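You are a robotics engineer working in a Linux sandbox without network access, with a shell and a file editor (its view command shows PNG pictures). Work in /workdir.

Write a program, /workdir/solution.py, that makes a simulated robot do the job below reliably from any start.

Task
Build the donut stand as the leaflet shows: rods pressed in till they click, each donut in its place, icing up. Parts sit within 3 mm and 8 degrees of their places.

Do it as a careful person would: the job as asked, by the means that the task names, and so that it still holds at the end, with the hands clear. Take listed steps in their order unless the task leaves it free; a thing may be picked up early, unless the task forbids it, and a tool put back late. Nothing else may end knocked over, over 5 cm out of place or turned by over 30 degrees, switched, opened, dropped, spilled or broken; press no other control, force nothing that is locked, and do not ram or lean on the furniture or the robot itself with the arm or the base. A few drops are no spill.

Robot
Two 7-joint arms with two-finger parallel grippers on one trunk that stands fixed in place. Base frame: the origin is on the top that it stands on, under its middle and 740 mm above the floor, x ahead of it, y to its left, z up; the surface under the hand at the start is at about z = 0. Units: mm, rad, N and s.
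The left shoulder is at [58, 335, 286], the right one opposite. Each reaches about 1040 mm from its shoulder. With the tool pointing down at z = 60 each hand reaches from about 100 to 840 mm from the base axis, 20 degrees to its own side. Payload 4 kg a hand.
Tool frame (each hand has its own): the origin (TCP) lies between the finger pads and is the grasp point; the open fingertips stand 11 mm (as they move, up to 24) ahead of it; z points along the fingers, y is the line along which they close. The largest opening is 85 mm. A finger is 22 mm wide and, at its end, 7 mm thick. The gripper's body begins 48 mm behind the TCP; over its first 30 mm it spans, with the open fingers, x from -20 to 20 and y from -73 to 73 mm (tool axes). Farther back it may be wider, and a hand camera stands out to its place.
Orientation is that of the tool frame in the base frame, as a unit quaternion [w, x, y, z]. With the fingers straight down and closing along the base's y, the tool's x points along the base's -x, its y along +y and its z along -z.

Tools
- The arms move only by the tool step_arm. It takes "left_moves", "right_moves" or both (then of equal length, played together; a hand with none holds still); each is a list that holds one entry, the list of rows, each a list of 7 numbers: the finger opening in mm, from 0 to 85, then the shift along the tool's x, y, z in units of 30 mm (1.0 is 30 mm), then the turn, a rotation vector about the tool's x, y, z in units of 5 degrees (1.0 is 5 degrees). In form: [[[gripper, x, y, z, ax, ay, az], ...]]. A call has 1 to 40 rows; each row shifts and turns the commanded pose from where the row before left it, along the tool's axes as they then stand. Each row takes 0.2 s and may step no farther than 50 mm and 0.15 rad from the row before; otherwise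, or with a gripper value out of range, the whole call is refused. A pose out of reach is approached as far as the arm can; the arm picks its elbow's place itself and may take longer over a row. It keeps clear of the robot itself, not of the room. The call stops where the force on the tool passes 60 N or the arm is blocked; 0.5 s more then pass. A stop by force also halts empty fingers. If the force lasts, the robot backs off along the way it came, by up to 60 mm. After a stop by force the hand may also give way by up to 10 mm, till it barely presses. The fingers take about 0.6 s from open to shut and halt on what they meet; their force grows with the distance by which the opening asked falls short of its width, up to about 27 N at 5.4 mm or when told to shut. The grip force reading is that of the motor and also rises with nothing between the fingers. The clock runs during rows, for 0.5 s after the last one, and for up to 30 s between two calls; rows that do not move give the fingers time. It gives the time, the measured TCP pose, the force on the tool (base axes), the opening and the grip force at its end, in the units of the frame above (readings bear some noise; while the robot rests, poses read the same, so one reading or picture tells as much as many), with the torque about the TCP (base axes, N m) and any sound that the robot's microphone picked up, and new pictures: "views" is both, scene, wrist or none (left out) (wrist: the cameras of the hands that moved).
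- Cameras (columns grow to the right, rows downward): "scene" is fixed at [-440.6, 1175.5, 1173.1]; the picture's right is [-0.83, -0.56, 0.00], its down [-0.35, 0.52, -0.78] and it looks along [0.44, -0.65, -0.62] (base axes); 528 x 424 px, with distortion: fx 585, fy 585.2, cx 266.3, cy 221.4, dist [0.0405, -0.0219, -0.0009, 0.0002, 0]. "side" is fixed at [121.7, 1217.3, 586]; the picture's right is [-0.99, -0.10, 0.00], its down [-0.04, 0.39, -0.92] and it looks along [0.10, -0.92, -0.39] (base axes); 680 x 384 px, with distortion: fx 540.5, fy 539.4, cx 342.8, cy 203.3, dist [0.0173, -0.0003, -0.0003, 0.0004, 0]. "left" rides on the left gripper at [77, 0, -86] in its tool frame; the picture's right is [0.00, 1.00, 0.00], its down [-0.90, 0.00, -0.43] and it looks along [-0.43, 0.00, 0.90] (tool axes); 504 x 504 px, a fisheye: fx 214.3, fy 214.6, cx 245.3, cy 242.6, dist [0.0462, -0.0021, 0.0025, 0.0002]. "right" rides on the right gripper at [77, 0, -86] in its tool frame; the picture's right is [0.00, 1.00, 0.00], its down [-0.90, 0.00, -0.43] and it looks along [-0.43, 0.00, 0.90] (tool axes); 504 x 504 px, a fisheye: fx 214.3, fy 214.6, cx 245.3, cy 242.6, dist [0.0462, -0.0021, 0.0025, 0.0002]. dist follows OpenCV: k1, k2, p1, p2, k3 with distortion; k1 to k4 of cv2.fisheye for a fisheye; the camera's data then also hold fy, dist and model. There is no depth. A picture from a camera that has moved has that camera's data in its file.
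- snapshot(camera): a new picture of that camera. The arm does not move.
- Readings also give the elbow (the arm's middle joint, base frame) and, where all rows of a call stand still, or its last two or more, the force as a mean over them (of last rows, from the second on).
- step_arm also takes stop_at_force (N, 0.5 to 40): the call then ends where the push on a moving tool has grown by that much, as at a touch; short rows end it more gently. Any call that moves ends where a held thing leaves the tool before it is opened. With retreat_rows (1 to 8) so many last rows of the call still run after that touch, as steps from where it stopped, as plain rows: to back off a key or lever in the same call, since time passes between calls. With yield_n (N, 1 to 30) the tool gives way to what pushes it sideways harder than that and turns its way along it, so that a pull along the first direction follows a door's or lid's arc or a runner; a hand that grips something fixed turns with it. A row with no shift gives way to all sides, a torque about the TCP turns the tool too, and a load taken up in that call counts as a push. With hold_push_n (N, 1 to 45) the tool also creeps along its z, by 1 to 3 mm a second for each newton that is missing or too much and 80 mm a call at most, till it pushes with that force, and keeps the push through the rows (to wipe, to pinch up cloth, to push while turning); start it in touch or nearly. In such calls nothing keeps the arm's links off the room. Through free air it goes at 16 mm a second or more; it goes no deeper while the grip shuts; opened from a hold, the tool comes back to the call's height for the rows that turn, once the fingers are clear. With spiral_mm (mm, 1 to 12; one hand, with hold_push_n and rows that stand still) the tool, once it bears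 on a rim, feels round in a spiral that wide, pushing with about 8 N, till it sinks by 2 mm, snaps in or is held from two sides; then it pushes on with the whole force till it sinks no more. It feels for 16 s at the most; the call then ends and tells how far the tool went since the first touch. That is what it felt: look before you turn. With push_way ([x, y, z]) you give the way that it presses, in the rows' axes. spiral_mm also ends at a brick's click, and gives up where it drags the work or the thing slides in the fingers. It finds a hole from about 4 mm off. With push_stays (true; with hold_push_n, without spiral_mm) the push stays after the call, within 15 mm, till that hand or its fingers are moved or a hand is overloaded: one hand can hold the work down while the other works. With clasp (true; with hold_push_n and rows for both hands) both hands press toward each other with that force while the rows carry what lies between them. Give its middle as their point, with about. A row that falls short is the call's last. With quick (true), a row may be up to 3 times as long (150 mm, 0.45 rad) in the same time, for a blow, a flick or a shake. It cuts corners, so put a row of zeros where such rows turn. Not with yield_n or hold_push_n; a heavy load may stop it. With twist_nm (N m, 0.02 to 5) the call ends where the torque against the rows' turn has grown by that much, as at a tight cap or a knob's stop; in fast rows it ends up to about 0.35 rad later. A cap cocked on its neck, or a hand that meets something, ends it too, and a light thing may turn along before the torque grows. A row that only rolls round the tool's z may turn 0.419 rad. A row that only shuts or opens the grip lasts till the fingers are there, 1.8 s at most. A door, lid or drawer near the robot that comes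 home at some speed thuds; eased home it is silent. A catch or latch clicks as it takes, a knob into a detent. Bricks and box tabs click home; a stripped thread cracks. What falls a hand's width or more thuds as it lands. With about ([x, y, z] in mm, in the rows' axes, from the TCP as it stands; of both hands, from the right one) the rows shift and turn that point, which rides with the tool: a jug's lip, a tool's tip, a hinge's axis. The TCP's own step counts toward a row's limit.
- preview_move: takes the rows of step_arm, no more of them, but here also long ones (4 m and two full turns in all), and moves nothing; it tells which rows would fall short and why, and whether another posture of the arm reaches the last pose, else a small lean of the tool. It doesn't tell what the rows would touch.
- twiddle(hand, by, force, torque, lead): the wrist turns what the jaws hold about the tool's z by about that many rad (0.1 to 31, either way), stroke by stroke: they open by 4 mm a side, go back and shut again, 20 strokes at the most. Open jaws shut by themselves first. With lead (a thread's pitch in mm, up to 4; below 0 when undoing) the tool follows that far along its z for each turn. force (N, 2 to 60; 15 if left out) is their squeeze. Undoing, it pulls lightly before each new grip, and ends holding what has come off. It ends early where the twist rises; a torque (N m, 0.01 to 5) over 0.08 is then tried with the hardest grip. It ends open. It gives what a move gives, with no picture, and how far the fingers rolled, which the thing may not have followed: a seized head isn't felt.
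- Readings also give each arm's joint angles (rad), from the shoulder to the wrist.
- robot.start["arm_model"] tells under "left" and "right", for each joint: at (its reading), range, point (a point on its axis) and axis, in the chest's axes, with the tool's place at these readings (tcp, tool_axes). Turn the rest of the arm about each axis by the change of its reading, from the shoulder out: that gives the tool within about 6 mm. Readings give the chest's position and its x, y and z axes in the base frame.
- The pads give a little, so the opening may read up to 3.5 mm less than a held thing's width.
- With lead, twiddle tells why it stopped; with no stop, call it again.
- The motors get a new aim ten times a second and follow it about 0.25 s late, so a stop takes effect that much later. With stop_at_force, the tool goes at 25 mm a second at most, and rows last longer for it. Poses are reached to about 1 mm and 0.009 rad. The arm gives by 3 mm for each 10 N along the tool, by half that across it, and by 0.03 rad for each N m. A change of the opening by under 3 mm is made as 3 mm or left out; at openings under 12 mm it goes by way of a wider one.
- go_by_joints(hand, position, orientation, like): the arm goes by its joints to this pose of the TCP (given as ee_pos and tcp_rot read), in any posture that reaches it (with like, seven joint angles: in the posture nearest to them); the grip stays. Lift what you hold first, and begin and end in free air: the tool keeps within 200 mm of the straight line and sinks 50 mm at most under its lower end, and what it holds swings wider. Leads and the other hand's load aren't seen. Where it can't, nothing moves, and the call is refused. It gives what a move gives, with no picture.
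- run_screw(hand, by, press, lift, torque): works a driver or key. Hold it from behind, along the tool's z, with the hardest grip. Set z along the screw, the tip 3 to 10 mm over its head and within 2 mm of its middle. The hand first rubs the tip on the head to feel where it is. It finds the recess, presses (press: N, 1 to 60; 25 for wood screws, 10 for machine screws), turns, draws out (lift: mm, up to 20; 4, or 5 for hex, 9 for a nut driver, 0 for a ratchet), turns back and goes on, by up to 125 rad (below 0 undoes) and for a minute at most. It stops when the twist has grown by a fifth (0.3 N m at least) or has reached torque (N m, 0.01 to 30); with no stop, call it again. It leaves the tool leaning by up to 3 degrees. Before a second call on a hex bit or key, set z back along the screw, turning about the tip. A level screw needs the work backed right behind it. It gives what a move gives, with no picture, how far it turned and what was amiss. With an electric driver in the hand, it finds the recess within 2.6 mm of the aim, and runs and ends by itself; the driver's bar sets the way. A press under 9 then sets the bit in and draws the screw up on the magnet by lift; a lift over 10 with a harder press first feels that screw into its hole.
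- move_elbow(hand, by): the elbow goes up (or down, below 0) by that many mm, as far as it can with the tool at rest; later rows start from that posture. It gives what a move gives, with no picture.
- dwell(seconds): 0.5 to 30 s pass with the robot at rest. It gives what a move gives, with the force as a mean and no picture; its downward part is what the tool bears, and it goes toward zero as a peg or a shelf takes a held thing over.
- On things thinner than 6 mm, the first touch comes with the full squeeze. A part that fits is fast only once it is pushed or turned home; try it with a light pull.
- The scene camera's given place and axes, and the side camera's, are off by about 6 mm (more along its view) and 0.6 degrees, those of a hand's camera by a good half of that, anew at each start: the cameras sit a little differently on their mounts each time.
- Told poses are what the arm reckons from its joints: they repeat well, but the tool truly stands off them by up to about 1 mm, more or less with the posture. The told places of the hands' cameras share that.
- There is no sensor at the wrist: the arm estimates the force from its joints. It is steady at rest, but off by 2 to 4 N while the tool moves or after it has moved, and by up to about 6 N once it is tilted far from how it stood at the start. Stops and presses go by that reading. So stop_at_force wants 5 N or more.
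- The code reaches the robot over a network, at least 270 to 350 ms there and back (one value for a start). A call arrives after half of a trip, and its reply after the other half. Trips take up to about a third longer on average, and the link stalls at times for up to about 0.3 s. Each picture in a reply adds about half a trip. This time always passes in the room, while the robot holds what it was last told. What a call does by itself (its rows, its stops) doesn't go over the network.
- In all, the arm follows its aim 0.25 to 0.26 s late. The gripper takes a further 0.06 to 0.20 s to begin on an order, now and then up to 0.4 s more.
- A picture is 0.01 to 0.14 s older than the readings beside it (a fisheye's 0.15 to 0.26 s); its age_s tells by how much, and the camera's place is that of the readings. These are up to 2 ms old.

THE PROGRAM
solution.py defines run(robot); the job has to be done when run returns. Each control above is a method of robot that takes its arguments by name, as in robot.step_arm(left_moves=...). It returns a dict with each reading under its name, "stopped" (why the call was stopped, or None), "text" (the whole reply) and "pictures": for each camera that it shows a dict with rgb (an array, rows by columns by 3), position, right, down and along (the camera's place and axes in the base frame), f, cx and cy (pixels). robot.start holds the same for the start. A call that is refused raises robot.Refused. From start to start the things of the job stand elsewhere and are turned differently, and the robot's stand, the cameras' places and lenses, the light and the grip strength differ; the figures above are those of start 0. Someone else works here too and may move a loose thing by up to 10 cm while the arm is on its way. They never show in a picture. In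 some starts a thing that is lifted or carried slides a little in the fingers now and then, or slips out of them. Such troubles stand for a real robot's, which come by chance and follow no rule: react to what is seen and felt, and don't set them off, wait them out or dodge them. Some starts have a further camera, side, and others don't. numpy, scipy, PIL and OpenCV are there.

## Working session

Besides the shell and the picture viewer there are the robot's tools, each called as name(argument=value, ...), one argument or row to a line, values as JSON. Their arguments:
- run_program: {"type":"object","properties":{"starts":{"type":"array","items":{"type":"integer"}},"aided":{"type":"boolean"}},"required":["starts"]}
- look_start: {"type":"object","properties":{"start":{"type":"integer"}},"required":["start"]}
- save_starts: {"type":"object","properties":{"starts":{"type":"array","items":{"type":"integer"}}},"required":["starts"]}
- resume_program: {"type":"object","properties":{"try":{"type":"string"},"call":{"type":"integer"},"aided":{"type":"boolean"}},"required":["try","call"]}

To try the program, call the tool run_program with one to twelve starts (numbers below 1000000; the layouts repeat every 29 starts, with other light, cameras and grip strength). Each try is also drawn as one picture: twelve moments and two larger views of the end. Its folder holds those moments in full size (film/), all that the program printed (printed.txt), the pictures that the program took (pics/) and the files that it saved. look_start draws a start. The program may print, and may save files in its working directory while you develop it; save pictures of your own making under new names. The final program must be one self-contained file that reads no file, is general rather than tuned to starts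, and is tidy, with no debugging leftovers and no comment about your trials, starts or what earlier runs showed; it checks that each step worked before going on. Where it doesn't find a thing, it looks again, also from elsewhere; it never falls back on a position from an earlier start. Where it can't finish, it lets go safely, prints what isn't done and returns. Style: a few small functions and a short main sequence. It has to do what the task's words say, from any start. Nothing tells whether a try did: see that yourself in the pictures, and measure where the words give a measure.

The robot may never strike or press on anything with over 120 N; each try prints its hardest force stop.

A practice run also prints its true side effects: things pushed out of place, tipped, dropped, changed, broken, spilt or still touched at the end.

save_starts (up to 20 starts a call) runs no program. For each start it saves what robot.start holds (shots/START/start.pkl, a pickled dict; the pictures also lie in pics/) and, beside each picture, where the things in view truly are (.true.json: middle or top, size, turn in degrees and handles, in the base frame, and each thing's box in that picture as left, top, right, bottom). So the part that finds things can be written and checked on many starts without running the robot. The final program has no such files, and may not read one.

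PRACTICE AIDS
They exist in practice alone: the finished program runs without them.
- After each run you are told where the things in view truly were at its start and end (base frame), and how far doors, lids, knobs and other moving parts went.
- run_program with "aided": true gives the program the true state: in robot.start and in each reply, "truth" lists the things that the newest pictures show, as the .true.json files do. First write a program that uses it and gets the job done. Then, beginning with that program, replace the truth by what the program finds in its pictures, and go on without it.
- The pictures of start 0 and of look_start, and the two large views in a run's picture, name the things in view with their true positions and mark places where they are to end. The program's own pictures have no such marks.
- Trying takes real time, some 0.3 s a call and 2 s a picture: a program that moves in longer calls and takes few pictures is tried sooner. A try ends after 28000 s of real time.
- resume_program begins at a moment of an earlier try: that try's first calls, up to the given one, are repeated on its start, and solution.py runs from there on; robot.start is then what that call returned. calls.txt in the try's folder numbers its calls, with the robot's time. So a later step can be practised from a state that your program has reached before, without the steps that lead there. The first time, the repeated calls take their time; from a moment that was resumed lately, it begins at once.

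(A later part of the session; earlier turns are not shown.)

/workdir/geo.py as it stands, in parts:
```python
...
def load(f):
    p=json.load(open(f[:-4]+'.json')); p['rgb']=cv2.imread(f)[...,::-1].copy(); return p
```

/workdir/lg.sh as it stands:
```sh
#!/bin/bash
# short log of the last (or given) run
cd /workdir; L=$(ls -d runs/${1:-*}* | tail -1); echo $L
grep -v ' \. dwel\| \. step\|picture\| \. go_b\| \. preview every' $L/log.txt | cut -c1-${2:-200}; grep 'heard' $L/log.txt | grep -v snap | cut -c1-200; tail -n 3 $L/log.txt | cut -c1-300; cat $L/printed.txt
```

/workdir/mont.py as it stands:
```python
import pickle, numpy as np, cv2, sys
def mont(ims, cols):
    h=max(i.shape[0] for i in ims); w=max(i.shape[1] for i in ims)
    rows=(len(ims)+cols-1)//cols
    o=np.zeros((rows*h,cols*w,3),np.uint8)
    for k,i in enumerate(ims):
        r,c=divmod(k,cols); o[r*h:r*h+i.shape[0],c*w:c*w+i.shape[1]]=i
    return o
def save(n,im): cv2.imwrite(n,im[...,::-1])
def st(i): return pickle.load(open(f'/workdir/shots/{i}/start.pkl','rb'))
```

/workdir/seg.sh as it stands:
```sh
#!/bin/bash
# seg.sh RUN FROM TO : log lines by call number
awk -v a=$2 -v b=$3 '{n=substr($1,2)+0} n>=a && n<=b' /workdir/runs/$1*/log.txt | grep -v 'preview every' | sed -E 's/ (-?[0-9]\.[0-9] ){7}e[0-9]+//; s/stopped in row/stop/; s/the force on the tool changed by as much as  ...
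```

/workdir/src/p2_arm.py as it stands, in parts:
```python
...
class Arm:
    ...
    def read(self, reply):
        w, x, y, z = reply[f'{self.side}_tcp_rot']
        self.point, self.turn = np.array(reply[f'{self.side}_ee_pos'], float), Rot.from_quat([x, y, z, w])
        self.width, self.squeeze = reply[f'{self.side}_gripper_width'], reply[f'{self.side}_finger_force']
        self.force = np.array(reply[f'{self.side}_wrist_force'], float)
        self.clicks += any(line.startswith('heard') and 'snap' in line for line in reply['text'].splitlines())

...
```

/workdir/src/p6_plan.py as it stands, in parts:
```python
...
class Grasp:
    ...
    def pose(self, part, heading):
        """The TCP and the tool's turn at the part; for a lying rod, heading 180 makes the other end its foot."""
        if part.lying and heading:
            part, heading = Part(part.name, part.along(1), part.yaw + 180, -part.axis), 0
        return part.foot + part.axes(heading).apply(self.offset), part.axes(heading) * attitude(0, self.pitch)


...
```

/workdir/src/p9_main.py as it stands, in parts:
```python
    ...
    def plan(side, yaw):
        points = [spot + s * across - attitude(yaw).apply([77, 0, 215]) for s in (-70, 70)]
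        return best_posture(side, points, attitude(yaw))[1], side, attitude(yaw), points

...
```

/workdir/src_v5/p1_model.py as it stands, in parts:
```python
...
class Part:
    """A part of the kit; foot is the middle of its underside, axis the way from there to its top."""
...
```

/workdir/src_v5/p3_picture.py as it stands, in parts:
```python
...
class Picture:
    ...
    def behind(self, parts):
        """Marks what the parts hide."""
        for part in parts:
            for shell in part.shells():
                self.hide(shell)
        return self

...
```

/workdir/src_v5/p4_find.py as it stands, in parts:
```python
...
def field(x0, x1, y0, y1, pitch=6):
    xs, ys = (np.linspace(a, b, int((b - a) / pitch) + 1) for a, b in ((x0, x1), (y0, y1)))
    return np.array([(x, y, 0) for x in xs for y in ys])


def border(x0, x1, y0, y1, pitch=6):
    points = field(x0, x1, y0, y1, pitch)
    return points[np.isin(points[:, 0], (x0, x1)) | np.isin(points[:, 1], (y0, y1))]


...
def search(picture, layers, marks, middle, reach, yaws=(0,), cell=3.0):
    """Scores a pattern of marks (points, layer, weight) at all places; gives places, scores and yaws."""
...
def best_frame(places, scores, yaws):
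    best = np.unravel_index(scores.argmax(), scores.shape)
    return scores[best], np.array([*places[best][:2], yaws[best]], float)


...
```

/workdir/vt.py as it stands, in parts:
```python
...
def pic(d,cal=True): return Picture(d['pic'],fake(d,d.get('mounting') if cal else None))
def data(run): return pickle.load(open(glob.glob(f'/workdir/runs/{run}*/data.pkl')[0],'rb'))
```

run_program(
  starts=[0,8,12,19],
  aided=true,
)

```text
start 0: the program ran to its end; ended at 1498 s after 761 calls; force stops 0; side effects: none; picture: runs/030_start0/film.png
truly, at the start (base frame, mm): marble base middle [279.0, 38.0, 12.0], turned -113.0 degrees; oak disc middle [269.0, -210.0, 26.0], turned -70.0 degrees; strawberry ring donut middle [320.0, 414.0, 18.0], turned -129.0 degrees; vanilla ring donut middle [399.0, 414.0, 18.0], turned -82.0 degrees; chocolate ring donut middle [241.0, 414.0, 18.0], turned -35.0 degrees; horseshoe finial middle [205.0, -238.0, 52.0], turned -70.0 degrees; oak disc middle [294.0, -281.0, 26.0], turned -70.0 degrees; chocolate ring donut middle [241.0, 335.0, 18.0], turned 153.0 degrees; strawberry ring donut middle [320.0, 335.0, 18.0], turned -160.0 degrees; vanilla ring donut middle [399.0, 335.0, 18.0], turned -113.0 degrees; strawberry ring donut middle [320.0, 256.0, 18.0], turned -66.0 degrees; trophy finial middle [228.0, -304.0, 51.0], turned -70.0 degrees; oak disc middle [319.0, -351.0, 26.0], turned -70.0 degrees; vanilla ring donut middle [399.0, 256.0, 18.0], turned 122.0 degrees; chocolate ring donut middle [241.0, 256.0, 18.0], turned 169.0 degrees; rose finial middle [252.0, -370.0, 51.0], turned -70.0 degrees
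truly, at the end (base frame, mm): marble base middle [279.0, 38.0, 12.0], turned -113.0 degrees; oak disc middle [332.0, 118.0, 30.0], turned 22.0 degrees; strawberry ring donut middle [293.0, 32.0, 126.0], turned 94.0 degrees; vanilla ring donut middle [294.0, 31.0, 100.0], turned -118.0 degrees; chocolate ring donut middle [332.0, 119.0, 100.0], turned -9.0 degrees; horseshoe finial middle [331.0, 119.0, 153.0], turned -114.0 degrees; oak disc middle [256.0, -56.0, 30.0], turned -144.0 degrees; chocolate ring donut middle [256.0, -56.0, 74.0], turned -178.0 degrees; strawberry ring donut middle [292.0, 31.0, 74.0], turned 49.0 degrees; vanilla ring donut middle [331.0, 119.0, 74.0], turned -148.0 degrees; strawberry ring donut middle [330.0, 119.0, 48.0], turned 139.0 degrees; trophy finial middle [293.0, 32.0, 178.0], turned -114.0 degrees; oak disc middle [294.0, 31.0, 29.0], turned -70.0 degrees; vanilla ring donut middle [256.0, -56.0, 48.0], turned 19.0 degrees; chocolate ring donut middle [294.0, 31.0, 48.0], turned -122.0 degrees; rose finial middle [256.0, -56.0, 126.0], turned -114.0 degrees
The donut stand is built.

start 8: the program ran to its end; ended at 446 s after 170 calls; force stops 0; side effects: none; picture: runs/030_start8/film.png
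truly, at the start (base frame, mm): marble base middle [318.0, 101.0, 12.0], turned -89.0 degrees; oak disc middle [265.0, -162.0, 26.0], turned -77.0 degrees; strawberry ring donut middle [309.0, 467.0, 18.0], turned -127.0 degrees; vanilla ring donut middle [388.0, 470.0, 18.0], turned -80.0 degrees; chocolate ring donut middle [230.0, 465.0, 18.0], turned -33.0 degrees; horseshoe finial middle [198.0, -183.0, 52.0], turned -77.0 degrees; oak disc middle [283.0, -235.0, 26.0], turned -77.0 degrees; chocolate ring donut middle [232.0, 386.0, 18.0], turned 155.0 degrees; strawberry ring donut middle [311.0, 388.0, 18.0], turned -158.0 degrees; vanilla ring donut middle [390.0, 391.0, 18.0], turned -111.0 degrees; strawberry ring donut middle [314.0, 309.0, 18.0], turned -64.0 degrees; trophy finial middle [214.0, -251.0, 51.0], turned -77.0 degrees; oak disc middle [300.0, -308.0, 26.0], turned -77.0 degrees; vanilla ring donut middle [393.0, 312.0, 18.0], turned 124.0 degrees; chocolate ring donut middle [235.0, 307.0, 18.0], turned 171.0 degrees; rose finial middle [231.0, -320.0, 51.0], turned -77.0 degrees
truly, at the end (base frame, mm): marble base middle [318.0, 101.0, 12.0], turned -89.0 degrees; oak disc middle [265.0, -162.0, 26.0], turned -77.0 degrees; strawberry ring donut middle [309.0, 467.0, 18.0], turned -127.0 degrees; vanilla ring donut middle [388.0, 470.0, 18.0], turned -80.0 degrees; chocolate ring donut middle [230.0, 465.0, 18.0], turned -33.0 degrees; horseshoe finial middle [198.0, -183.0, 52.0], turned -77.0 degrees; oak disc middle [283.0, -235.0, 26.0], turned -77.0 degrees; chocolate ring donut middle [232.0, 386.0, 18.0], turned 155.0 degrees; strawberry ring donut middle [311.0, 388.0, 18.0], turned -158.0 degrees; vanilla ring donut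 middle [390.0, 391.0, 18.0], turned -111.0 degrees; strawberry ring donut middle [314.0, 309.0, 18.0], turned -64.0 degrees; trophy finial middle [214.0, -251.0, 51.0], turned -77.0 degrees; oak disc middle [300.0, -308.0, 26.0], turned -77.0 degrees; vanilla ring donut middle [393.0, 312.0, 18.0], turned 124.0 degrees; chocolate ring donut middle [235.0, 307.0, 18.0], turned 171.0 degrees; rose finial middle [231.0, -320.0, 51.0], turned -77.0 degrees
The medium rod (left): it slipped out of the fingers.
The medium rod (left): it is not in the rack.
The medium rod (left): it is not in the rack.
The medium rod (left): it is not in the rack.
The medium rod (left): it is not in the rack.
The medium rod (left): it is not in the rack.
Stopped: the medium rod could not be built in. Not done: medium rod (left), long rod (middle), short rod (right), disc (left), disc (middle), disc (right), strawberry (left), chocolate (middle), vanilla (right), vanilla (left), strawberry (middle), chocolate (right), chocolate (left), vanilla (middle), strawberry (middle), rose (right), horseshoe (left), trophy (middle), sign (slot)

start 12: the program ran to its end; ended at 532 s after 205 calls; force stops 0; side effects: none; picture: runs/030_start12/film.png
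truly, at the start (base frame, mm): marble base middle [173.0, 93.0, 12.0], turned -86.0 degrees; oak disc middle [319.0, -179.0, 26.0], turned -110.0 degrees; strawberry ring donut middle [316.0, 472.0, 18.0], turned -127.0 degrees; vanilla ring donut middle [395.0, 474.0, 18.0], turned -80.0 degrees; chocolate ring donut middle [237.0, 469.0, 18.0], turned -33.0 degrees; horseshoe finial middle [252.0, -159.0, 52.0], turned -110.0 degrees; oak disc middle [293.0, -249.0, 26.0], turned -110.0 degrees; chocolate ring donut middle [239.0, 390.0, 18.0], turned 155.0 degrees; strawberry ring donut middle [318.0, 393.0, 18.0], turned -158.0 degrees; vanilla ring donut middle [397.0, 395.0, 18.0], turned -111.0 degrees; strawberry ring donut middle [320.0, 314.0, 18.0], turned -64.0 degrees; trophy finial middle [227.0, -225.0, 51.0], turned -110.0 degrees; oak disc middle [267.0, -320.0, 26.0], turned -110.0 degrees; vanilla ring donut middle [399.0, 316.0, 18.0], turned 124.0 degrees; chocolate ring donut middle [241.0, 312.0, 18.0], turned 171.0 degrees; rose finial middle [203.0, -291.0, 51.0], turned -110.0 degrees
truly, at the end (base frame, mm): marble base middle [173.0, 93.0, 12.0], turned -86.0 degrees; oak disc middle [319.0, -179.0, 26.0], turned -110.0 degrees; strawberry ring donut middle [316.0, 472.0, 18.0], turned -127.0 degrees; vanilla ring donut middle [395.0, 474.0, 18.0], turned -80.0 degrees; chocolate ring donut middle [237.0, 469.0, 18.0], turned -33.0 degrees; horseshoe finial middle [252.0, -159.0, 52.0], turned -110.0 degrees; oak disc middle [293.0, -249.0, 26.0], turned -110.0 degrees; chocolate ring donut middle [239.0, 390.0, 18.0], turned 155.0 degrees; strawberry ring donut middle [318.0, 393.0, 18.0], turned -158.0 degrees; vanilla ring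 donut middle [397.0, 395.0, 18.0], turned -111.0 degrees; strawberry ring donut middle [320.0, 314.0, 18.0], turned -64.0 degrees; trophy finial middle [227.0, -225.0, 51.0], turned -110.0 degrees; oak disc middle [267.0, -320.0, 26.0], turned -110.0 degrees; vanilla ring donut middle [399.0, 316.0, 18.0], turned 124.0 degrees; chocolate ring donut middle [241.0, 312.0, 18.0], turned 171.0 degrees; rose finial middle [203.0, -291.0, 51.0], turned -110.0 degrees
The long rod (middle): it slipped out of the fingers.
The long rod (middle): it is not in the rack.
The long rod (middle): it is not in the rack.
The long rod (middle): it is not in the rack.
The long rod (middle): it is not in the rack.
The long rod (middle): it is not in the rack.
Stopped: the long rod could not be built in. Not done: long rod (middle), short rod (right), disc (left), disc (middle), disc (right), strawberry (left), chocolate (middle), vanilla (right), vanilla (left), strawberry (middle), chocolate (right), chocolate (left), vanilla (middle), strawberry (middle), rose (right), horseshoe (left), trophy (middle), sign (slot)

start 19: the program ran to its end; ended at 1448 s after 754 calls; force stops 0; side effects: none; picture: runs/030_start19/film.png
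truly, at the start (base frame, mm): marble base middle [221.0, -9.0, 12.0], turned 53.0 degrees; oak disc middle [358.0, -239.0, 26.0], turned -92.0 degrees; strawberry ring donut middle [320.0, 364.0, 18.0], turned -129.0 degrees; vanilla ring donut middle [399.0, 364.0, 18.0], turned -82.0 degrees; chocolate ring donut middle [241.0, 364.0, 18.0], turned -35.0 degrees; horseshoe finial middle [288.0, -242.0, 52.0], turned -92.0 degrees; oak disc middle [356.0, -314.0, 26.0], turned -92.0 degrees; chocolate ring donut middle [241.0, 285.0, 18.0], turned 153.0 degrees; strawberry ring donut middle [320.0, 285.0, 18.0], turned -160.0 degrees; vanilla ring donut middle [399.0, 285.0, 18.0], turned -113.0 degrees; strawberry ring donut middle [320.0, 206.0, 18.0], turned -66.0 degrees; trophy finial middle [286.0, -312.0, 51.0], turned -92.0 degrees; oak disc middle [353.0, -389.0, 26.0], turned -92.0 degrees; vanilla ring donut middle [399.0, 206.0, 18.0], turned 122.0 degrees; chocolate ring donut middle [241.0, 206.0, 18.0], turned 169.0 degrees; rose finial middle [284.0, -383.0, 51.0], turned -92.0 degrees
truly, at the end (base frame, mm): marble base middle [221.0, -9.0, 12.0], turned 53.0 degrees; oak disc middle [150.0, -74.0, 30.0], turned -151.0 degrees; strawberry ring donut middle [208.0, 1.0, 126.0], turned -118.0 degrees; vanilla ring donut middle [207.0, 1.0, 100.0], turned 88.0 degrees; chocolate ring donut middle [150.0, -75.0, 100.0], turned 15.0 degrees; horseshoe finial middle [151.0, -75.0, 153.0], turned 53.0 degrees; oak disc middle [208.0, 1.0, 29.0], turned -23.0 degrees; chocolate ring donut middle [266.0, 77.0, 74.0], turned -155.0 degrees; strawberry ring donut middle [209.0, 1.0, 74.0], turned -127.0 degrees; vanilla ring donut middle [150.0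, -74.0, 74.0], turned 38.0 degrees; strawberry ring donut middle [151.0, -73.0, 48.0], turned 85.0 degrees; trophy finial middle [208.0, 0.0, 178.0], turned 53.0 degrees; oak disc middle [266.0, 76.0, 30.0], turned -151.0 degrees; vanilla ring donut middle [268.0, 77.0, 48.0], turned -66.0 degrees; chocolate ring donut middle [208.0, 2.0, 48.0], turned 0.0 degrees; rose finial middle [267.0, 76.0, 126.0], turned 52.0 degrees
The donut stand is built.
```

```bash
cd /workdir && ./lg.sh 030_start8 150 | head -60; ./lg.sh 030_start12 150 | sed -n '1,50p'
```

```text
runs/030_start8
#10 t32 survey 0.66 1.21
#10 t32 stock [285.00 -235.30 284.00] 19
#37 t108 calibrated left 6 [-1.08 2.16 -3.92 0.14 -0.39 0.03] [318.41 101.08 270.68]
#65 t189 calibrated right 6 [-1.73 0.00 -0.31 0.00 -0.15 0.21] [317.28 101.68 270.88]
#65 t189 stock [285.00 -233.58 284.00] 19
#65 t189 STEP 0 medium rod left
#65 t189 take medium rod right 0 8 140 0.68
#71 t206 rack [-3.01 -1.36 -0.57 -0.74] 0.99
#77 t216 grip 8.10 37.10 [0.07 -0.13 0.70]
#80 t220 set 0 0.35
#81 t220 REFUSED go_by_joints it found no way there; nothing moved
#82 t220  . preview right hand would fall short: row 10, 11, 12, 13, 14, 15, 16, 17, 18, 19, 20, 21, 22 (row 10: joint 6, 7 at its end (1 is at the sh
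#84 t226 TROUBLE it slipped out of the fingers
#92 t250 again base 0.82 [0.00 0.00 0.00]
#92 t250 again rack 1.15 [6.00 3.00 0.00]
#92 t250 stock [281.99 -234.93 283.43] 19
#92 t250 fallen 0.14 [284.00 -272.18 102.00]
#92 t250 take medium rod left 0 8 140 0.59
#98 t263 rack [0.87 -0.42 -0.24 0.04] 1.00
#99 t263 lean 0.11 [-18.46 17.70 0.00]
#99 t263 TROUBLE it is not in the rack
#109 t293 again base 0.83 [0.00 0.00 0.00]
#109 t293 again rack 1.14 [6.00 3.00 0.00]
#109 t293 stock [282.85 -235.35 283.19] 19
#109 t293 fallen 0.15 [264.00 73.36 90.00]
#109 t293 take medium rod left 0 8 140 0.59
#115 t306 rack [0.20 -0.02 0.00 0.05] 1.00
#116 t306 lean 0.11 [-17.77 16.30 0.00]
#116 t306 TROUBLE it is not in the rack
#126 t336 again base 0.86 [-3.00 0.00 0.00]
#126 t336 again rack 1.15 [3.00 3.00 0.00]
#126 t336 stock [283.06 -235.37 283.19] 19
#126 t336 fallen 0.14 [284.00 -272.07 102.00]
#126 t336 take medium rod left 0 8 140 0.59
#132 t348 rack [-0.50 -0.22 -0.01 0.19] 1.00
#133 t348 lean 0.11 [-21.28 0.91 0.00]
#133 t348 TROUBLE it is not in the rack
#143 t378 again base 0.80 [0.00 0.00 0.00]
#143 t378 again rack 1.15 [6.00 3.00 0.00]
#143 t378 stock [282.56 -235.59 283.18] 19
#143 t378 fallen 0.15 [266.00 -313.37 3.00]
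#143 t378 take medium rod left 0 8 220 0.59
#149 t388 rack [0.73 0.40 -0.02 -0.47] 0.99
#150 t388 lean 0.18 [-14.11 10.39 0.00]
#150 t388 TROUBLE it is not in the rack
#160 t418 again base 0.83 [0.00 0.00 0.00]
#160 t418 again rack 1.16 [3.00 3.00 0.00]
#160 t418 stock [283.30 -235.19 283.16] 19
#160 t418 fallen 0.15 [236.00 423.78 72.00]
#160 t418 take medium rod left 0 8 320 0.59
#166 t431 rack [-0.57 0.48 0.01 -1.17] 1.00
#167 t431 lean 0.20 [-8.16 -15.59 0.00]
#167 t431 TROUBLE it is not in the rack
#84 t226  . step r 324.2 83.3 302.2 F 0.4 -0.6 0.9 w 0.00 26.20 -1.8 -0.5 -2.5 1.3 -0.3 1.5 0.1 e651 heard: thud | stopped in row 21 (right hand): the held thing left the tool
#168 t434  . step l 345.6 -220.4 220.9 F 0.2 -0.5 -0.9 w 38.40 0.00 1.1 0.8 0.0 0.9 -0.0 1.4 -2.2 e572 
#169 t435  . step l 321.7 -175.3 290.6 F -0.5 -0.9 -0.7 w 38.40 0.00 1.1 0.7 0.0 1.0 -0.0 1.5 -2.2 e621 
#170 t446  . go_b l 149.5 820.2 350.2 F 0.7 -1.3 -0.7 w 38.40 0.10 -1.4 0.5 0.1 1.1 -0.0 1.6 0.2 e664 
The medium rod (left): it slipped out of the fingers.
The medium rod (left): it is not in the rack.
runs/030_start12
#10 t33 survey 0.69 1.18
#10 t33 stock [297.00 -248.30 248.00] 19
#37 t105 calibrated left 6 [-1.89 2.93 0.59 -0.25 0.07 0.10] [174.55 93.19 274.12]
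#65 t191 calibrated right 6 [2.22 2.48 -5.62 0.07 -0.11 0.02] [172.98 93.99 274.22]
#65 t191 stock [297.00 -250.53 248.00] 19
#65 t191 STEP 0 medium rod left
#65 t191 take medium rod right 0 8 140 0.69
#71 t214 rack [-3.78 1.46 1.75 0.29] 0.99
#77 t224 grip 8.10 30.30 [0.44 0.13 -0.40]
#80 t228 set 260 0.45
#81 t228 REFUSED go_by_joints it found no way there; nothing moved
#87 t237 base [0.09 0.12 0.03 0.13] 0.96
#90 t246 touch [-0.34 0.91 0.10] [-0.90 -1.40 2.60]
#92 t247 foot [0.38 -0.54 0.00] 1.00
#95 t255 tried [0.00 0.00 0.00] [0.64 -0.61 -14.80] 19.00 [0.40 -1.60 3.10]
#97 t257 pressed [182.00 189.70 90.60] [0.20 -3.70 12.30]
#102 t265 STEP 1 long rod middle
#102 t265 take long rod right 0 8 200 0.44
#108 t274 rack [1.27 -0.40 0.03 -0.09] 1.00
#114 t284 grip 8.10 30.90 [-0.14 0.38 0.20]
#117 t289 set 0 0.37
#118 t295 TROUBLE it slipped out of the fingers
#126 t317 again base 0.78 [0.00 0.00 0.00]
#126 t317 again rack 1.23 [3.00 3.00 0.00]
#126 t317 stock [294.48 -249.47 249.78] 19
#126 t317 fallen 0.16 [120.00 55.86 93.00]
#126 t317 take long rod right 0 8 20 0.44
#133 t338 rack [-0.44 0.64 -0.10 -0.01] 0.99
#134 t338 lean 0.09 [21.67 -17.10 0.00]
#134 t338 TROUBLE it is not in the rack
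#143 t365 again base 0.77 [3.00 0.00 0.00]
#143 t365 again rack 1.18 [3.00 3.00 0.00]
#143 t365 stock [294.04 -248.83 249.67] 19
#143 t365 fallen 0.17 [42.00 -620.89 0.00]
#143 t365 take long rod right 0 8 20 0.44
#150 t385 rack [-0.34 -0.08 -0.01 -0.03] 0.99
#151 t385 lean 0.09 [21.67 -7.30 0.00]
#151 t385 TROUBLE it is not in the rack
#160 t412 again base 0.80 [0.00 0.00 0.00]
#160 t412 again rack 1.18 [3.00 3.00 0.00]
#160 t412 stock [293.70 -248.91 249.67] 19
#160 t412 fallen 0.17 [120.00 56.17 93.00]
#160 t412 take long rod right 0 8 20 0.44
#167 t431 rack [-0.16 -0.21 -0.00 -0.41] 1.00
#168 t431 lean 0.10 [-21.73 -16.40 0.00]
#168 t431 TROUBLE it is not in the rack
#177 t456 again base 0.79 [0.00 0.00 0.00]
#177 t456 again rack 1.18 [3.00 3.00 0.00]
#177 t456 stock [293.55 -249.12 249.67] 19
```

View /workdir/runs/030_start8/film.png

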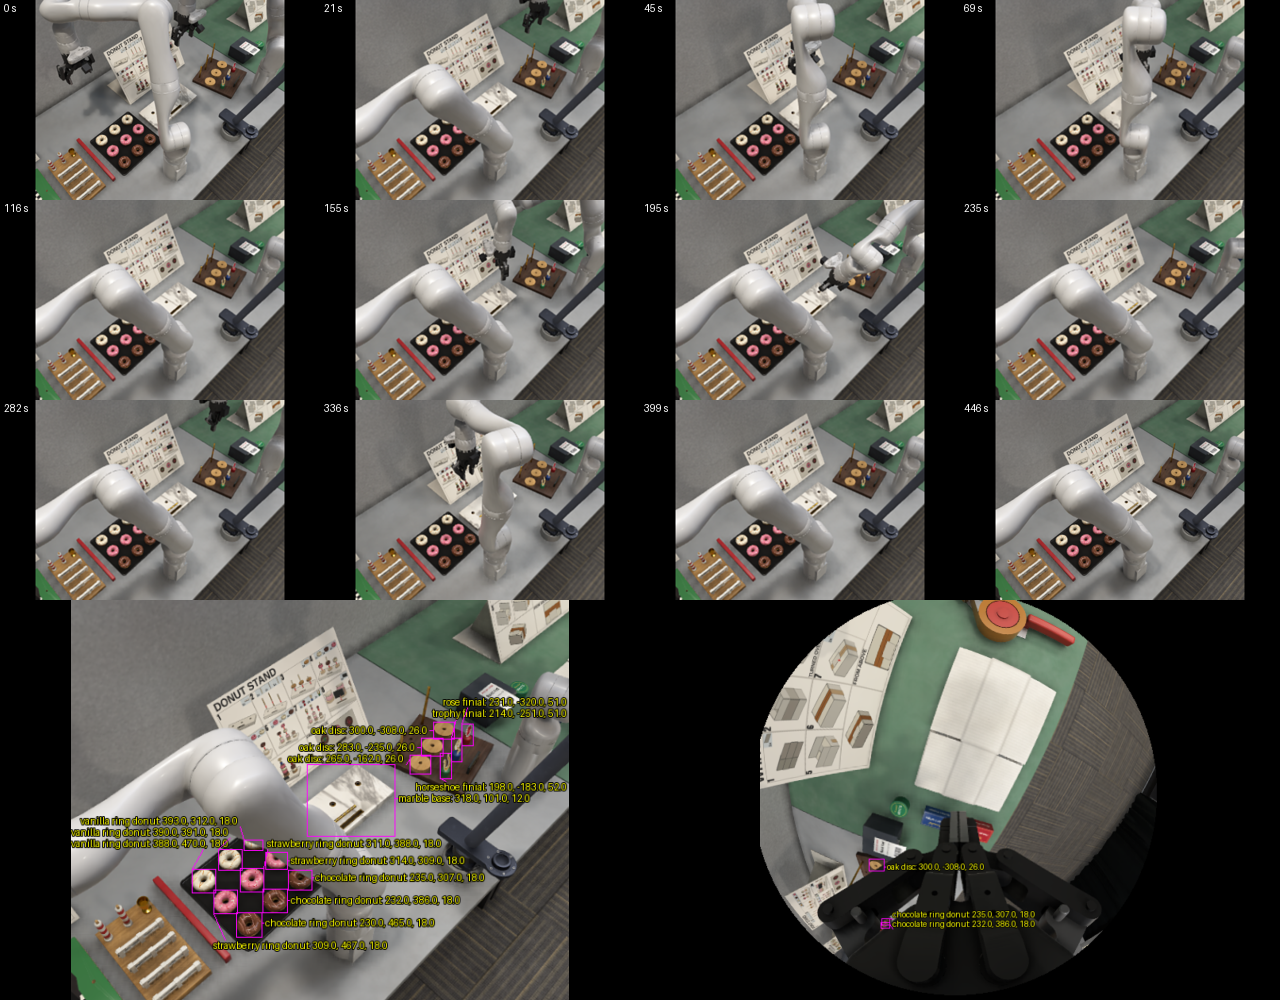

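```bash
cd /workdir && cat vt.py | head -30; python3 - <<'E'
from vt import *
from PIL import Image
ims=[]
for r,lo,hi in (('030_start8',85,92),('030_start12',119,126)):
    D=data(r)
    ks=[k for k,d in enumerate(D) if lo<=d['n']<=hi]; print(r,ks,[D[k]['point'].round() for k in ks])
    ims+=[D[k]['pic']['rgb'] for k in ks[:3]]
Image.fromarray(mont(ims,3)).save('v/a.png')
E
./seg.sh 030_start12 114 119
```

```text
import glob,pickle,types,time
for _f in sorted(glob.glob('/workdir/src/p[1-5]_*.py')): exec(open(_f).read())
from mont import mont,save,st
def fake(d,mounting=None):
    return types.SimpleNamespace(mounting=np.zeros(6) if mounting is None else mounting,width=d['width'],point=d['point'],turn=Rot.from_quat(d['turn']),side=d['side'])
def sets(pat='runs/01[01]_start*/data.pkl'):
    for f in sorted(glob.glob(pat)):
        D=pickle.load(open(f,'rb')); T={}
        for d in D:
            for t in d['truth'] or []: T[(t['name'],tuple(t['centre']))]=t
        yield f.split('/')[1],D,list(T.values())
def startsets():
    import lay
    for i in range(29):
        s=st(i); D=[]
        for side in SIGN:
            w,x,y,z=s[side+'_tcp_rot']; D.append(dict(tag='start',side=side,pic=s['pictures'][side],point=np.array(s[side+'_ee_pos']),turn=[x,y,z,w],width=85))
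        yield i,D,lay.truth(i)

def pic(d,cal=True): return Picture(d['pic'],fake(d,d.get('mounting') if cal else None))
def data(run): return pickle.load(open(glob.glob(f'/workdir/runs/{run}*/data.pkl')[0],'rb'))
030_start8 [16, 17, 18] [array([ 330., -620.,  330.]), array([ 330., -200.,  330.]), array([330., 220., 330.])]
030_start12 [19, 20, 21] [array([ 330., -620.,  330.]), array([ 330., -200.,  330.]), array([330., 220., 330.])]
#114 t284  . dwel r 330.2 -336.9 113.2 F 0.1 -0.4 2.0 w 8.10 30.90 
#114 t284 grip 8.10 30.90 [-0.14 0.38 0.20]
#115 t286  . step r 330.4 -337.2 138.2 F -0.2 -1.9 -0.3 w 8.10 30.60 
#116 t288  . step r 330.5 -337.8 280.4 F 0.5 -2.7 -0.7 w 8.10 31.10 
#117 t289  . step r 328.5 -336.7 329.5 F -0.2 -1.3 -0.8 w 8.10 30.30 
#117 t289 set 0 0.37
#118 t295  . go_b r 304.2 -18.3 356.1 F 0.7 -1.0 1.6 w 0.00 24.80 heard: thud | stopped: the held thing left the tool
#118 t295 TROUBLE it slipped out of the fingers
#119 t296  . step r 304.6 -19.1 356.3 F 0.4 0.3 0.9 w 0.00 24.90 
```

View /workdir/v/a.png

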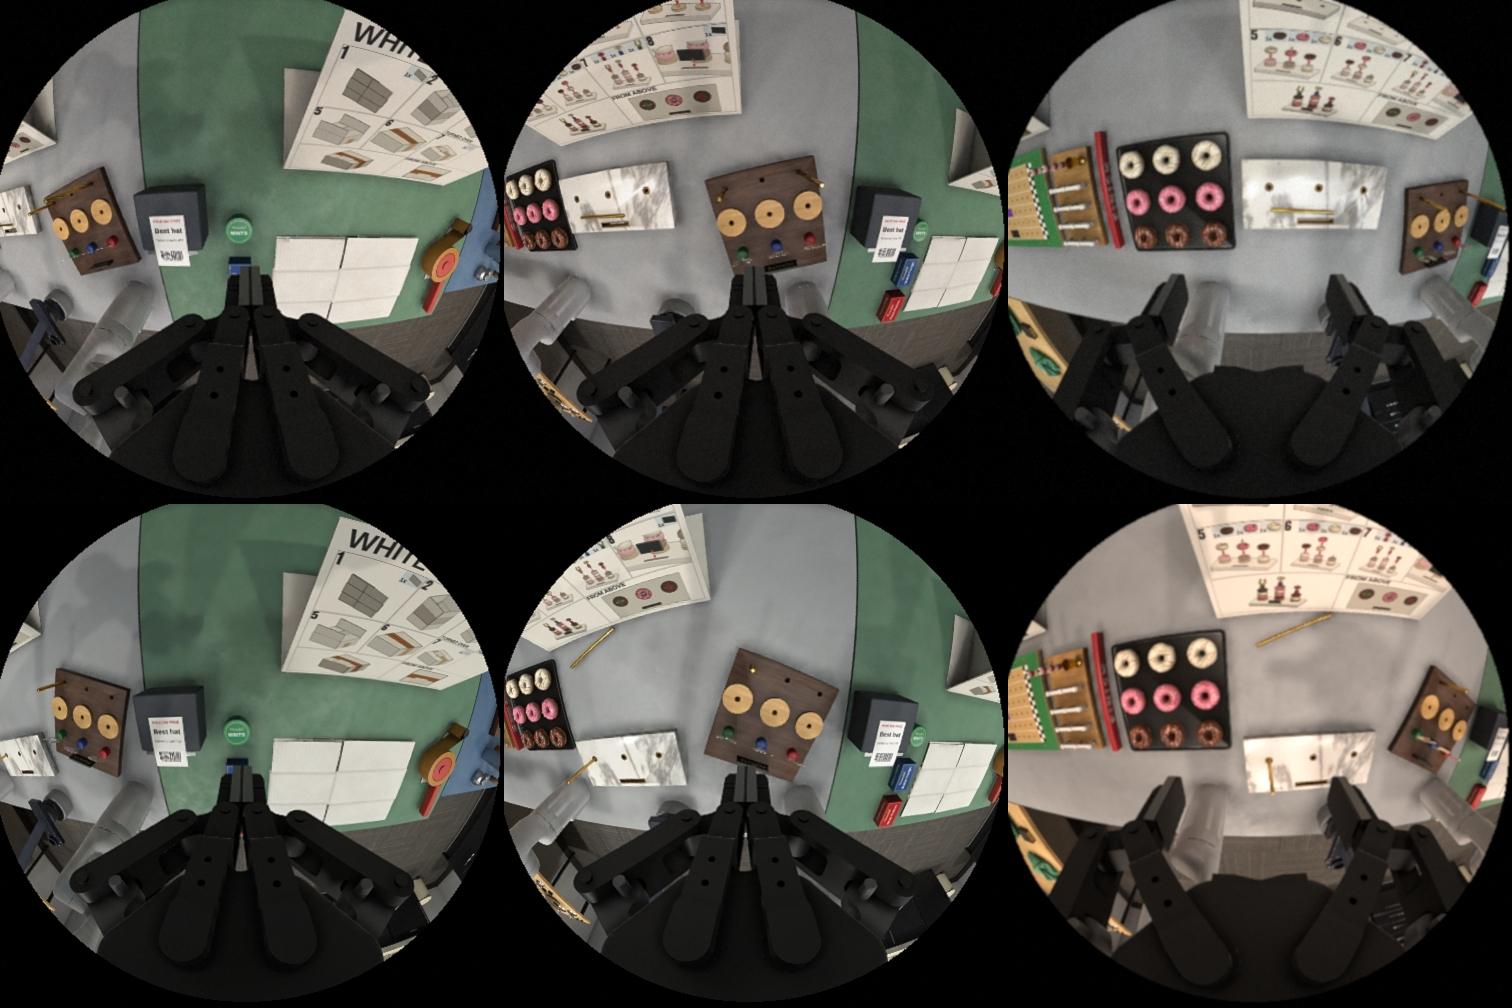

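```bash
cd /workdir && python3 - <<'E'
import glob,re
for f in sorted(glob.glob('runs/0[23]*/log.txt'))+sorted(glob.glob('runs/01[6-9]*/log.txt')):
    L=open(f).read().split('\n'); step=None; out=[]; n=0; tg=0
    for l in L:
        if ' STEP ' in l: step=' '.join(l.split()[3:]); n+=1
        if ' grip ' in l: tg=float(l.split()[1][1:])
        if 'TROUBLE' in l and 'not in the rack' not in l: out.append(f"[{step}: {l.split('TROUBLE')[1][:32]} +{float(l.split()[1][1:])-tg:.0f}s]")
    print(f.split('/')[1],n,' '.join(out[:4]))
E
```

```text
020_start1 19 [8 vanilla right:  the vanilla slipped out of the  +1s]
020_start2 19 [9 vanilla left:  the vanilla slipped out of the  +3s] [15 rose right:  the fingers missed the rose +0s] [15 rose right:  the fingers missed the rose +0s] [18 sign slot:  the left hand does not reach [  +28s]
020_start3 15 [14 strawberry middle:  the left hand does not reach [  +9s]
020_start4 19 [14 strawberry middle:  no hand has room to bring the s +27s] [14 strawberry middle:  no hand has room to bring the s +60s] [15 rose right:  the rack is not where it was +45s]
020_start5 19 [5 disc right:  the fingers met something on th +42s] [13 vanilla middle:  the fingers missed the vanilla +0s]
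020_start6 3 [2 short rod right:  the right hand does not reach [ +18s]
020_start7 2 [1 long rod middle:  the rod did not click +88s]
020_start8 1 [0 medium rod left:  the medium rod slipped out of t +14s] [0 medium rod left:  the fingers missed the medium r +0s] [0 medium rod left:  the fingers missed the medium r +0s]
022_start7 7 [4 disc middle:  the right hand did not get to [ +17s] [6 strawberry left:  the fingers missed it +2s]
023_start10 19 [7 chocolate middle:  it is not where it should be +38s] [12 chocolate left:  it slipped out of the fingers +8s]
023_start11 14 [1 long rod middle:  the rack is not where it was +38s] [6 strawberry left:  it slipped out of the fingers +9s] [13 vanilla middle:  it is not where it should be +45s] [13 vanilla middle:  it slipped out of the fingers +7s]
023_start12 1 [0 medium rod left:  it slipped out of the fingers +9s] [0 medium rod left:  the rod did not click +36s] [0 medium rod left:  the fingers met something +106s] [0 medium rod left:  the fingers met something +156s]
023_start13 10 [9 vanilla left:  it slipped out of the fingers +7s] [9 vanilla left:  it slipped out of the fingers +7s] [9 vanilla left:  it is not to be seen, or no han +85s] [9 vanilla left:  it is not to be seen, or no han +168s]
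023_start14 19 [7 chocolate middle:  it is not where it should be +46s]
023_start15 15 [1 long rod middle:  the rack is not where it was +42s] [1 long rod middle:  the rack is not where it was +79s] [6 strawberry left:  it slipped out of the fingers +9s] [14 strawberry middle:  it is not to be seen, or no han +26s]
023_start16 19 
023_start17 13 [11 chocolate right:  it slipped out of the fingers +11s] [12 chocolate left:  it is not to be seen, or no han +35s] [12 chocolate left:  it is not to be seen, or no han +113s] [12 chocolate left:  it is not to be seen, or no han +195s]
023_start18 19 
023_start9 19 
026_start1 0 
026_start9 0 
027_start9 0 
028_start11 19 [10 strawberry middle:  it slipped out of the fingers +7s]
028_start13 19 [7 chocolate middle:  it slipped out of the fingers +8s] [7 chocolate middle:  it is not where it should be +48s] [12 chocolate left:  it is not where it should be +29s]
030_start0 19 
030_start12 2 [1 long rod middle:  it slipped out of the fingers +11s]
030_start19 19 
030_start8 1 [0 medium rod left:  it slipped out of the fingers +10s]
016_start0 2 
017_start0 1 
018_start0 8 
019_start0 11 
```

```bash
cd /workdir && python3 - <<'E'
from vt import *
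from PIL import Image
ims=[]
for r,ks,mid in (('030_start8',(17,18),(290,120,28)),('030_start12',(20,21),(440,120,4))):
    D=data(r)
    for k in ks:
        P=pic(D[k]); pts,rgb,seen=P.plan(np.array(mid,float),150,1.0)
        y=np.log((rgb[...,0]+rgb[...,1]+10)/(2*rgb[...,2]+10))
        ims.append(np.clip(rgb,0,255).astype(np.uint8)); ims.append(np.dstack([np.clip(y*300,0,255)]*3).astype(np.uint8))
        print(r,k,np.percentile(y,[50,99,99.5,99.9]).round(2))
Image.fromarray(mont(ims,4)).save('v/a.png')
E
```

```text
030_start8 17 [0.   0.55 0.6  0.74]
030_start8 18 [-0.    0.32  0.43  0.56]
030_start12 20 [-0.    0.36  0.45  0.53]
030_start12 21 [0.   0.34 0.4  0.48]
```

View /workdir/v/a.png

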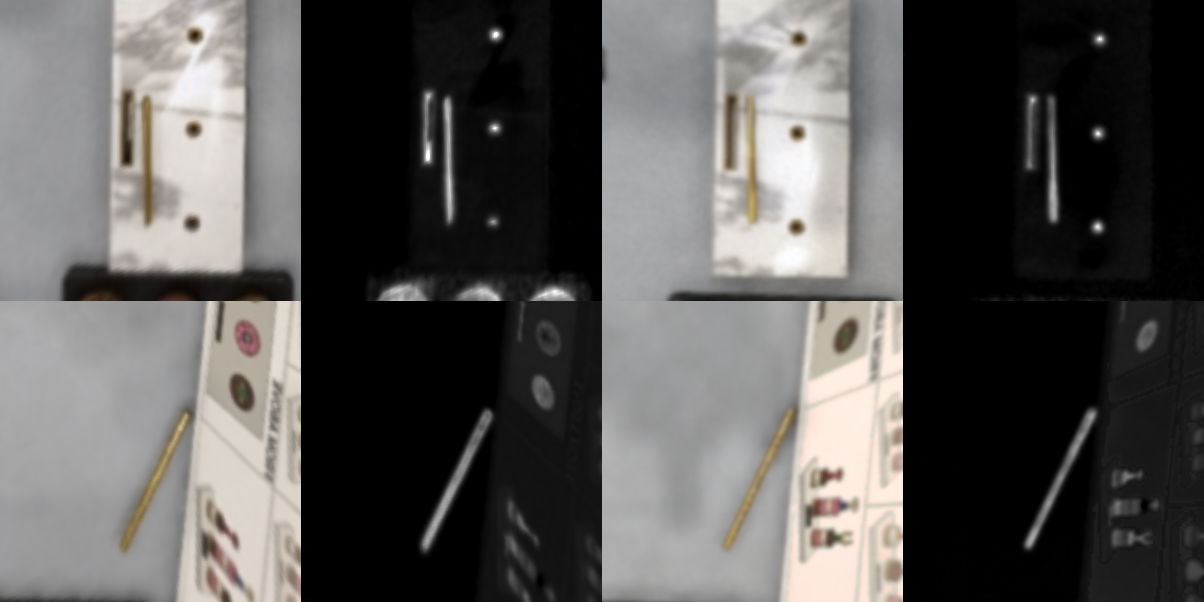

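```bash
cd /workdir && cat > t18.py <<'E'
from vt import *
exec(open('src/p6_plan.py').read()); exec(open('src/p7_job.py').read())
def mk(lo,span):
    def spot(picture, length, middle, reach, yaws=range(0, 180, 3), cell=2.0):
        rim = border(-length / 2 - 4, length / 2 + 4, -9, 9, 2)
        marks = [(field(2 - length / 2, length / 2 - 2, -2, 2, 1), 0, 1.0),
             (rim[abs(rim[:, 1]) == 9], 0, -0.9), (rim[abs(rim[:, 1]) < 3], 0, -0.1)]
        return best_frame(*search(picture, lambda rgb, seen: [np.where(seen, np.clip((rgb[...,1]-rgb[...,2]-lo)/span,0,1), 0.1)], marks, middle, reach, yaws, cell))
    return spot
def P(d):
    p=pic(d); return p.behind([Part(n,f,y) for n,f,y in d['loose']+d['built'] if 'rod' in n])
for lo,span in ((15,30),(20,25)):
  spot=mk(lo,span)
  for r,ks,L in (('030_start8',(16,17,18),126),('030_start12',(19,20,21),152),('023_start12',(),126)):
    D=data(r)
    for k in ks:
        p=P(D[k]); t=time.time(); s,f=spot(p,L,np.array([270,p.pose()[0][1],14.]),260); print(lo,r,k,round(s,2),f.round(),round(time.time()-t,1))
spot=mk(15,30)
for f in sorted(glob.glob('runs/02[03]*/data.pkl'))[::2]:
    D=pickle.load(open(f,'rb')); e=[d for d in D if d['loose']][-1 if len(D)<16 else 15]; o=[]
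    for d in D[:3]:
        p=pic(d).behind([Part(n,f_,y) for n,f_,y in e['loose']+e['built'] if 'rod' in n]); s,fr=spot(p,100,np.array([270,p.pose()[0][1],14.]),260); o.append(f'{s:.2f} {fr.round()}')
    print(f[5:17],*o)
E
python3 t18.py
```

```text
15 030_start8 16 0.14 [ 250. -618.   93.] 0.1
15 030_start8 17 0.27 [280.  62.  87.] 0.1
15 030_start8 18 0.83 [284. 127.  90.] 0.1
15 030_start12 19 0.13 [ 250. -627.   87.] 0.1
15 030_start12 20 0.23 [ 308. -200.   93.] 0.1
15 030_start12 21 0.79 [446. 148. 117.] 0.1
20 030_start8 16 0.13 [ 250. -610.   93.] 0.1
20 030_start8 17 0.27 [ 304. -270.  102.] 0.1
20 030_start8 18 0.82 [284. 127.  90.] 0.1
20 030_start12 19 0.13 [ 252. -591.   87.] 0.1
20 030_start12 20 0.23 [ 308. -202.   93.] 0.1
20 030_start12 21 0.75 [446. 148. 117.] 0.1
020_start1/d 0.22 [ 340. -485.   63.] 0.25 [ 332. -422.  129.] 0.50 [436. 422.  90.]
020_start3/d 0.30 [ 286. -640.   27.] 0.16 [ 226. -348.   93.] 0.56 [422. 306.   0.]
020_start5/d 0.31 [ 282. -376.   90.] 0.18 [ 286. -386.   90.] 0.54 [422. 307.   3.]
020_start7/d 0.21 [ 254. -643.   90.] 0.29 [ 340. -248.  108.] 0.14 [398. 288. 111.]
023_start10/ 0.20 [ 252. -638.   90.] 0.29 [ 300. -237.   75.] 0.15 [208.   2. 114.]
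023_start12/ 0.21 [ 254. -590.   90.] 0.29 [ 304. -212.  105.] 0.13 [124.  78.  93.]
023_start14/ 0.19 [ 254. -643.   87.] 0.26 [ 314. -241.   51.] 0.13 [408. 385.  93.]
023_start16/ 0.18 [ 332. -361.  126.] 0.28 [ 306. -234.  141.] 0.34 [254.  76. 165.]
023_start18/ 0.18 [ 252. -642.   90.] 0.27 [ 356. -238.  126.] 0.12 [388. 310.  69.]
```

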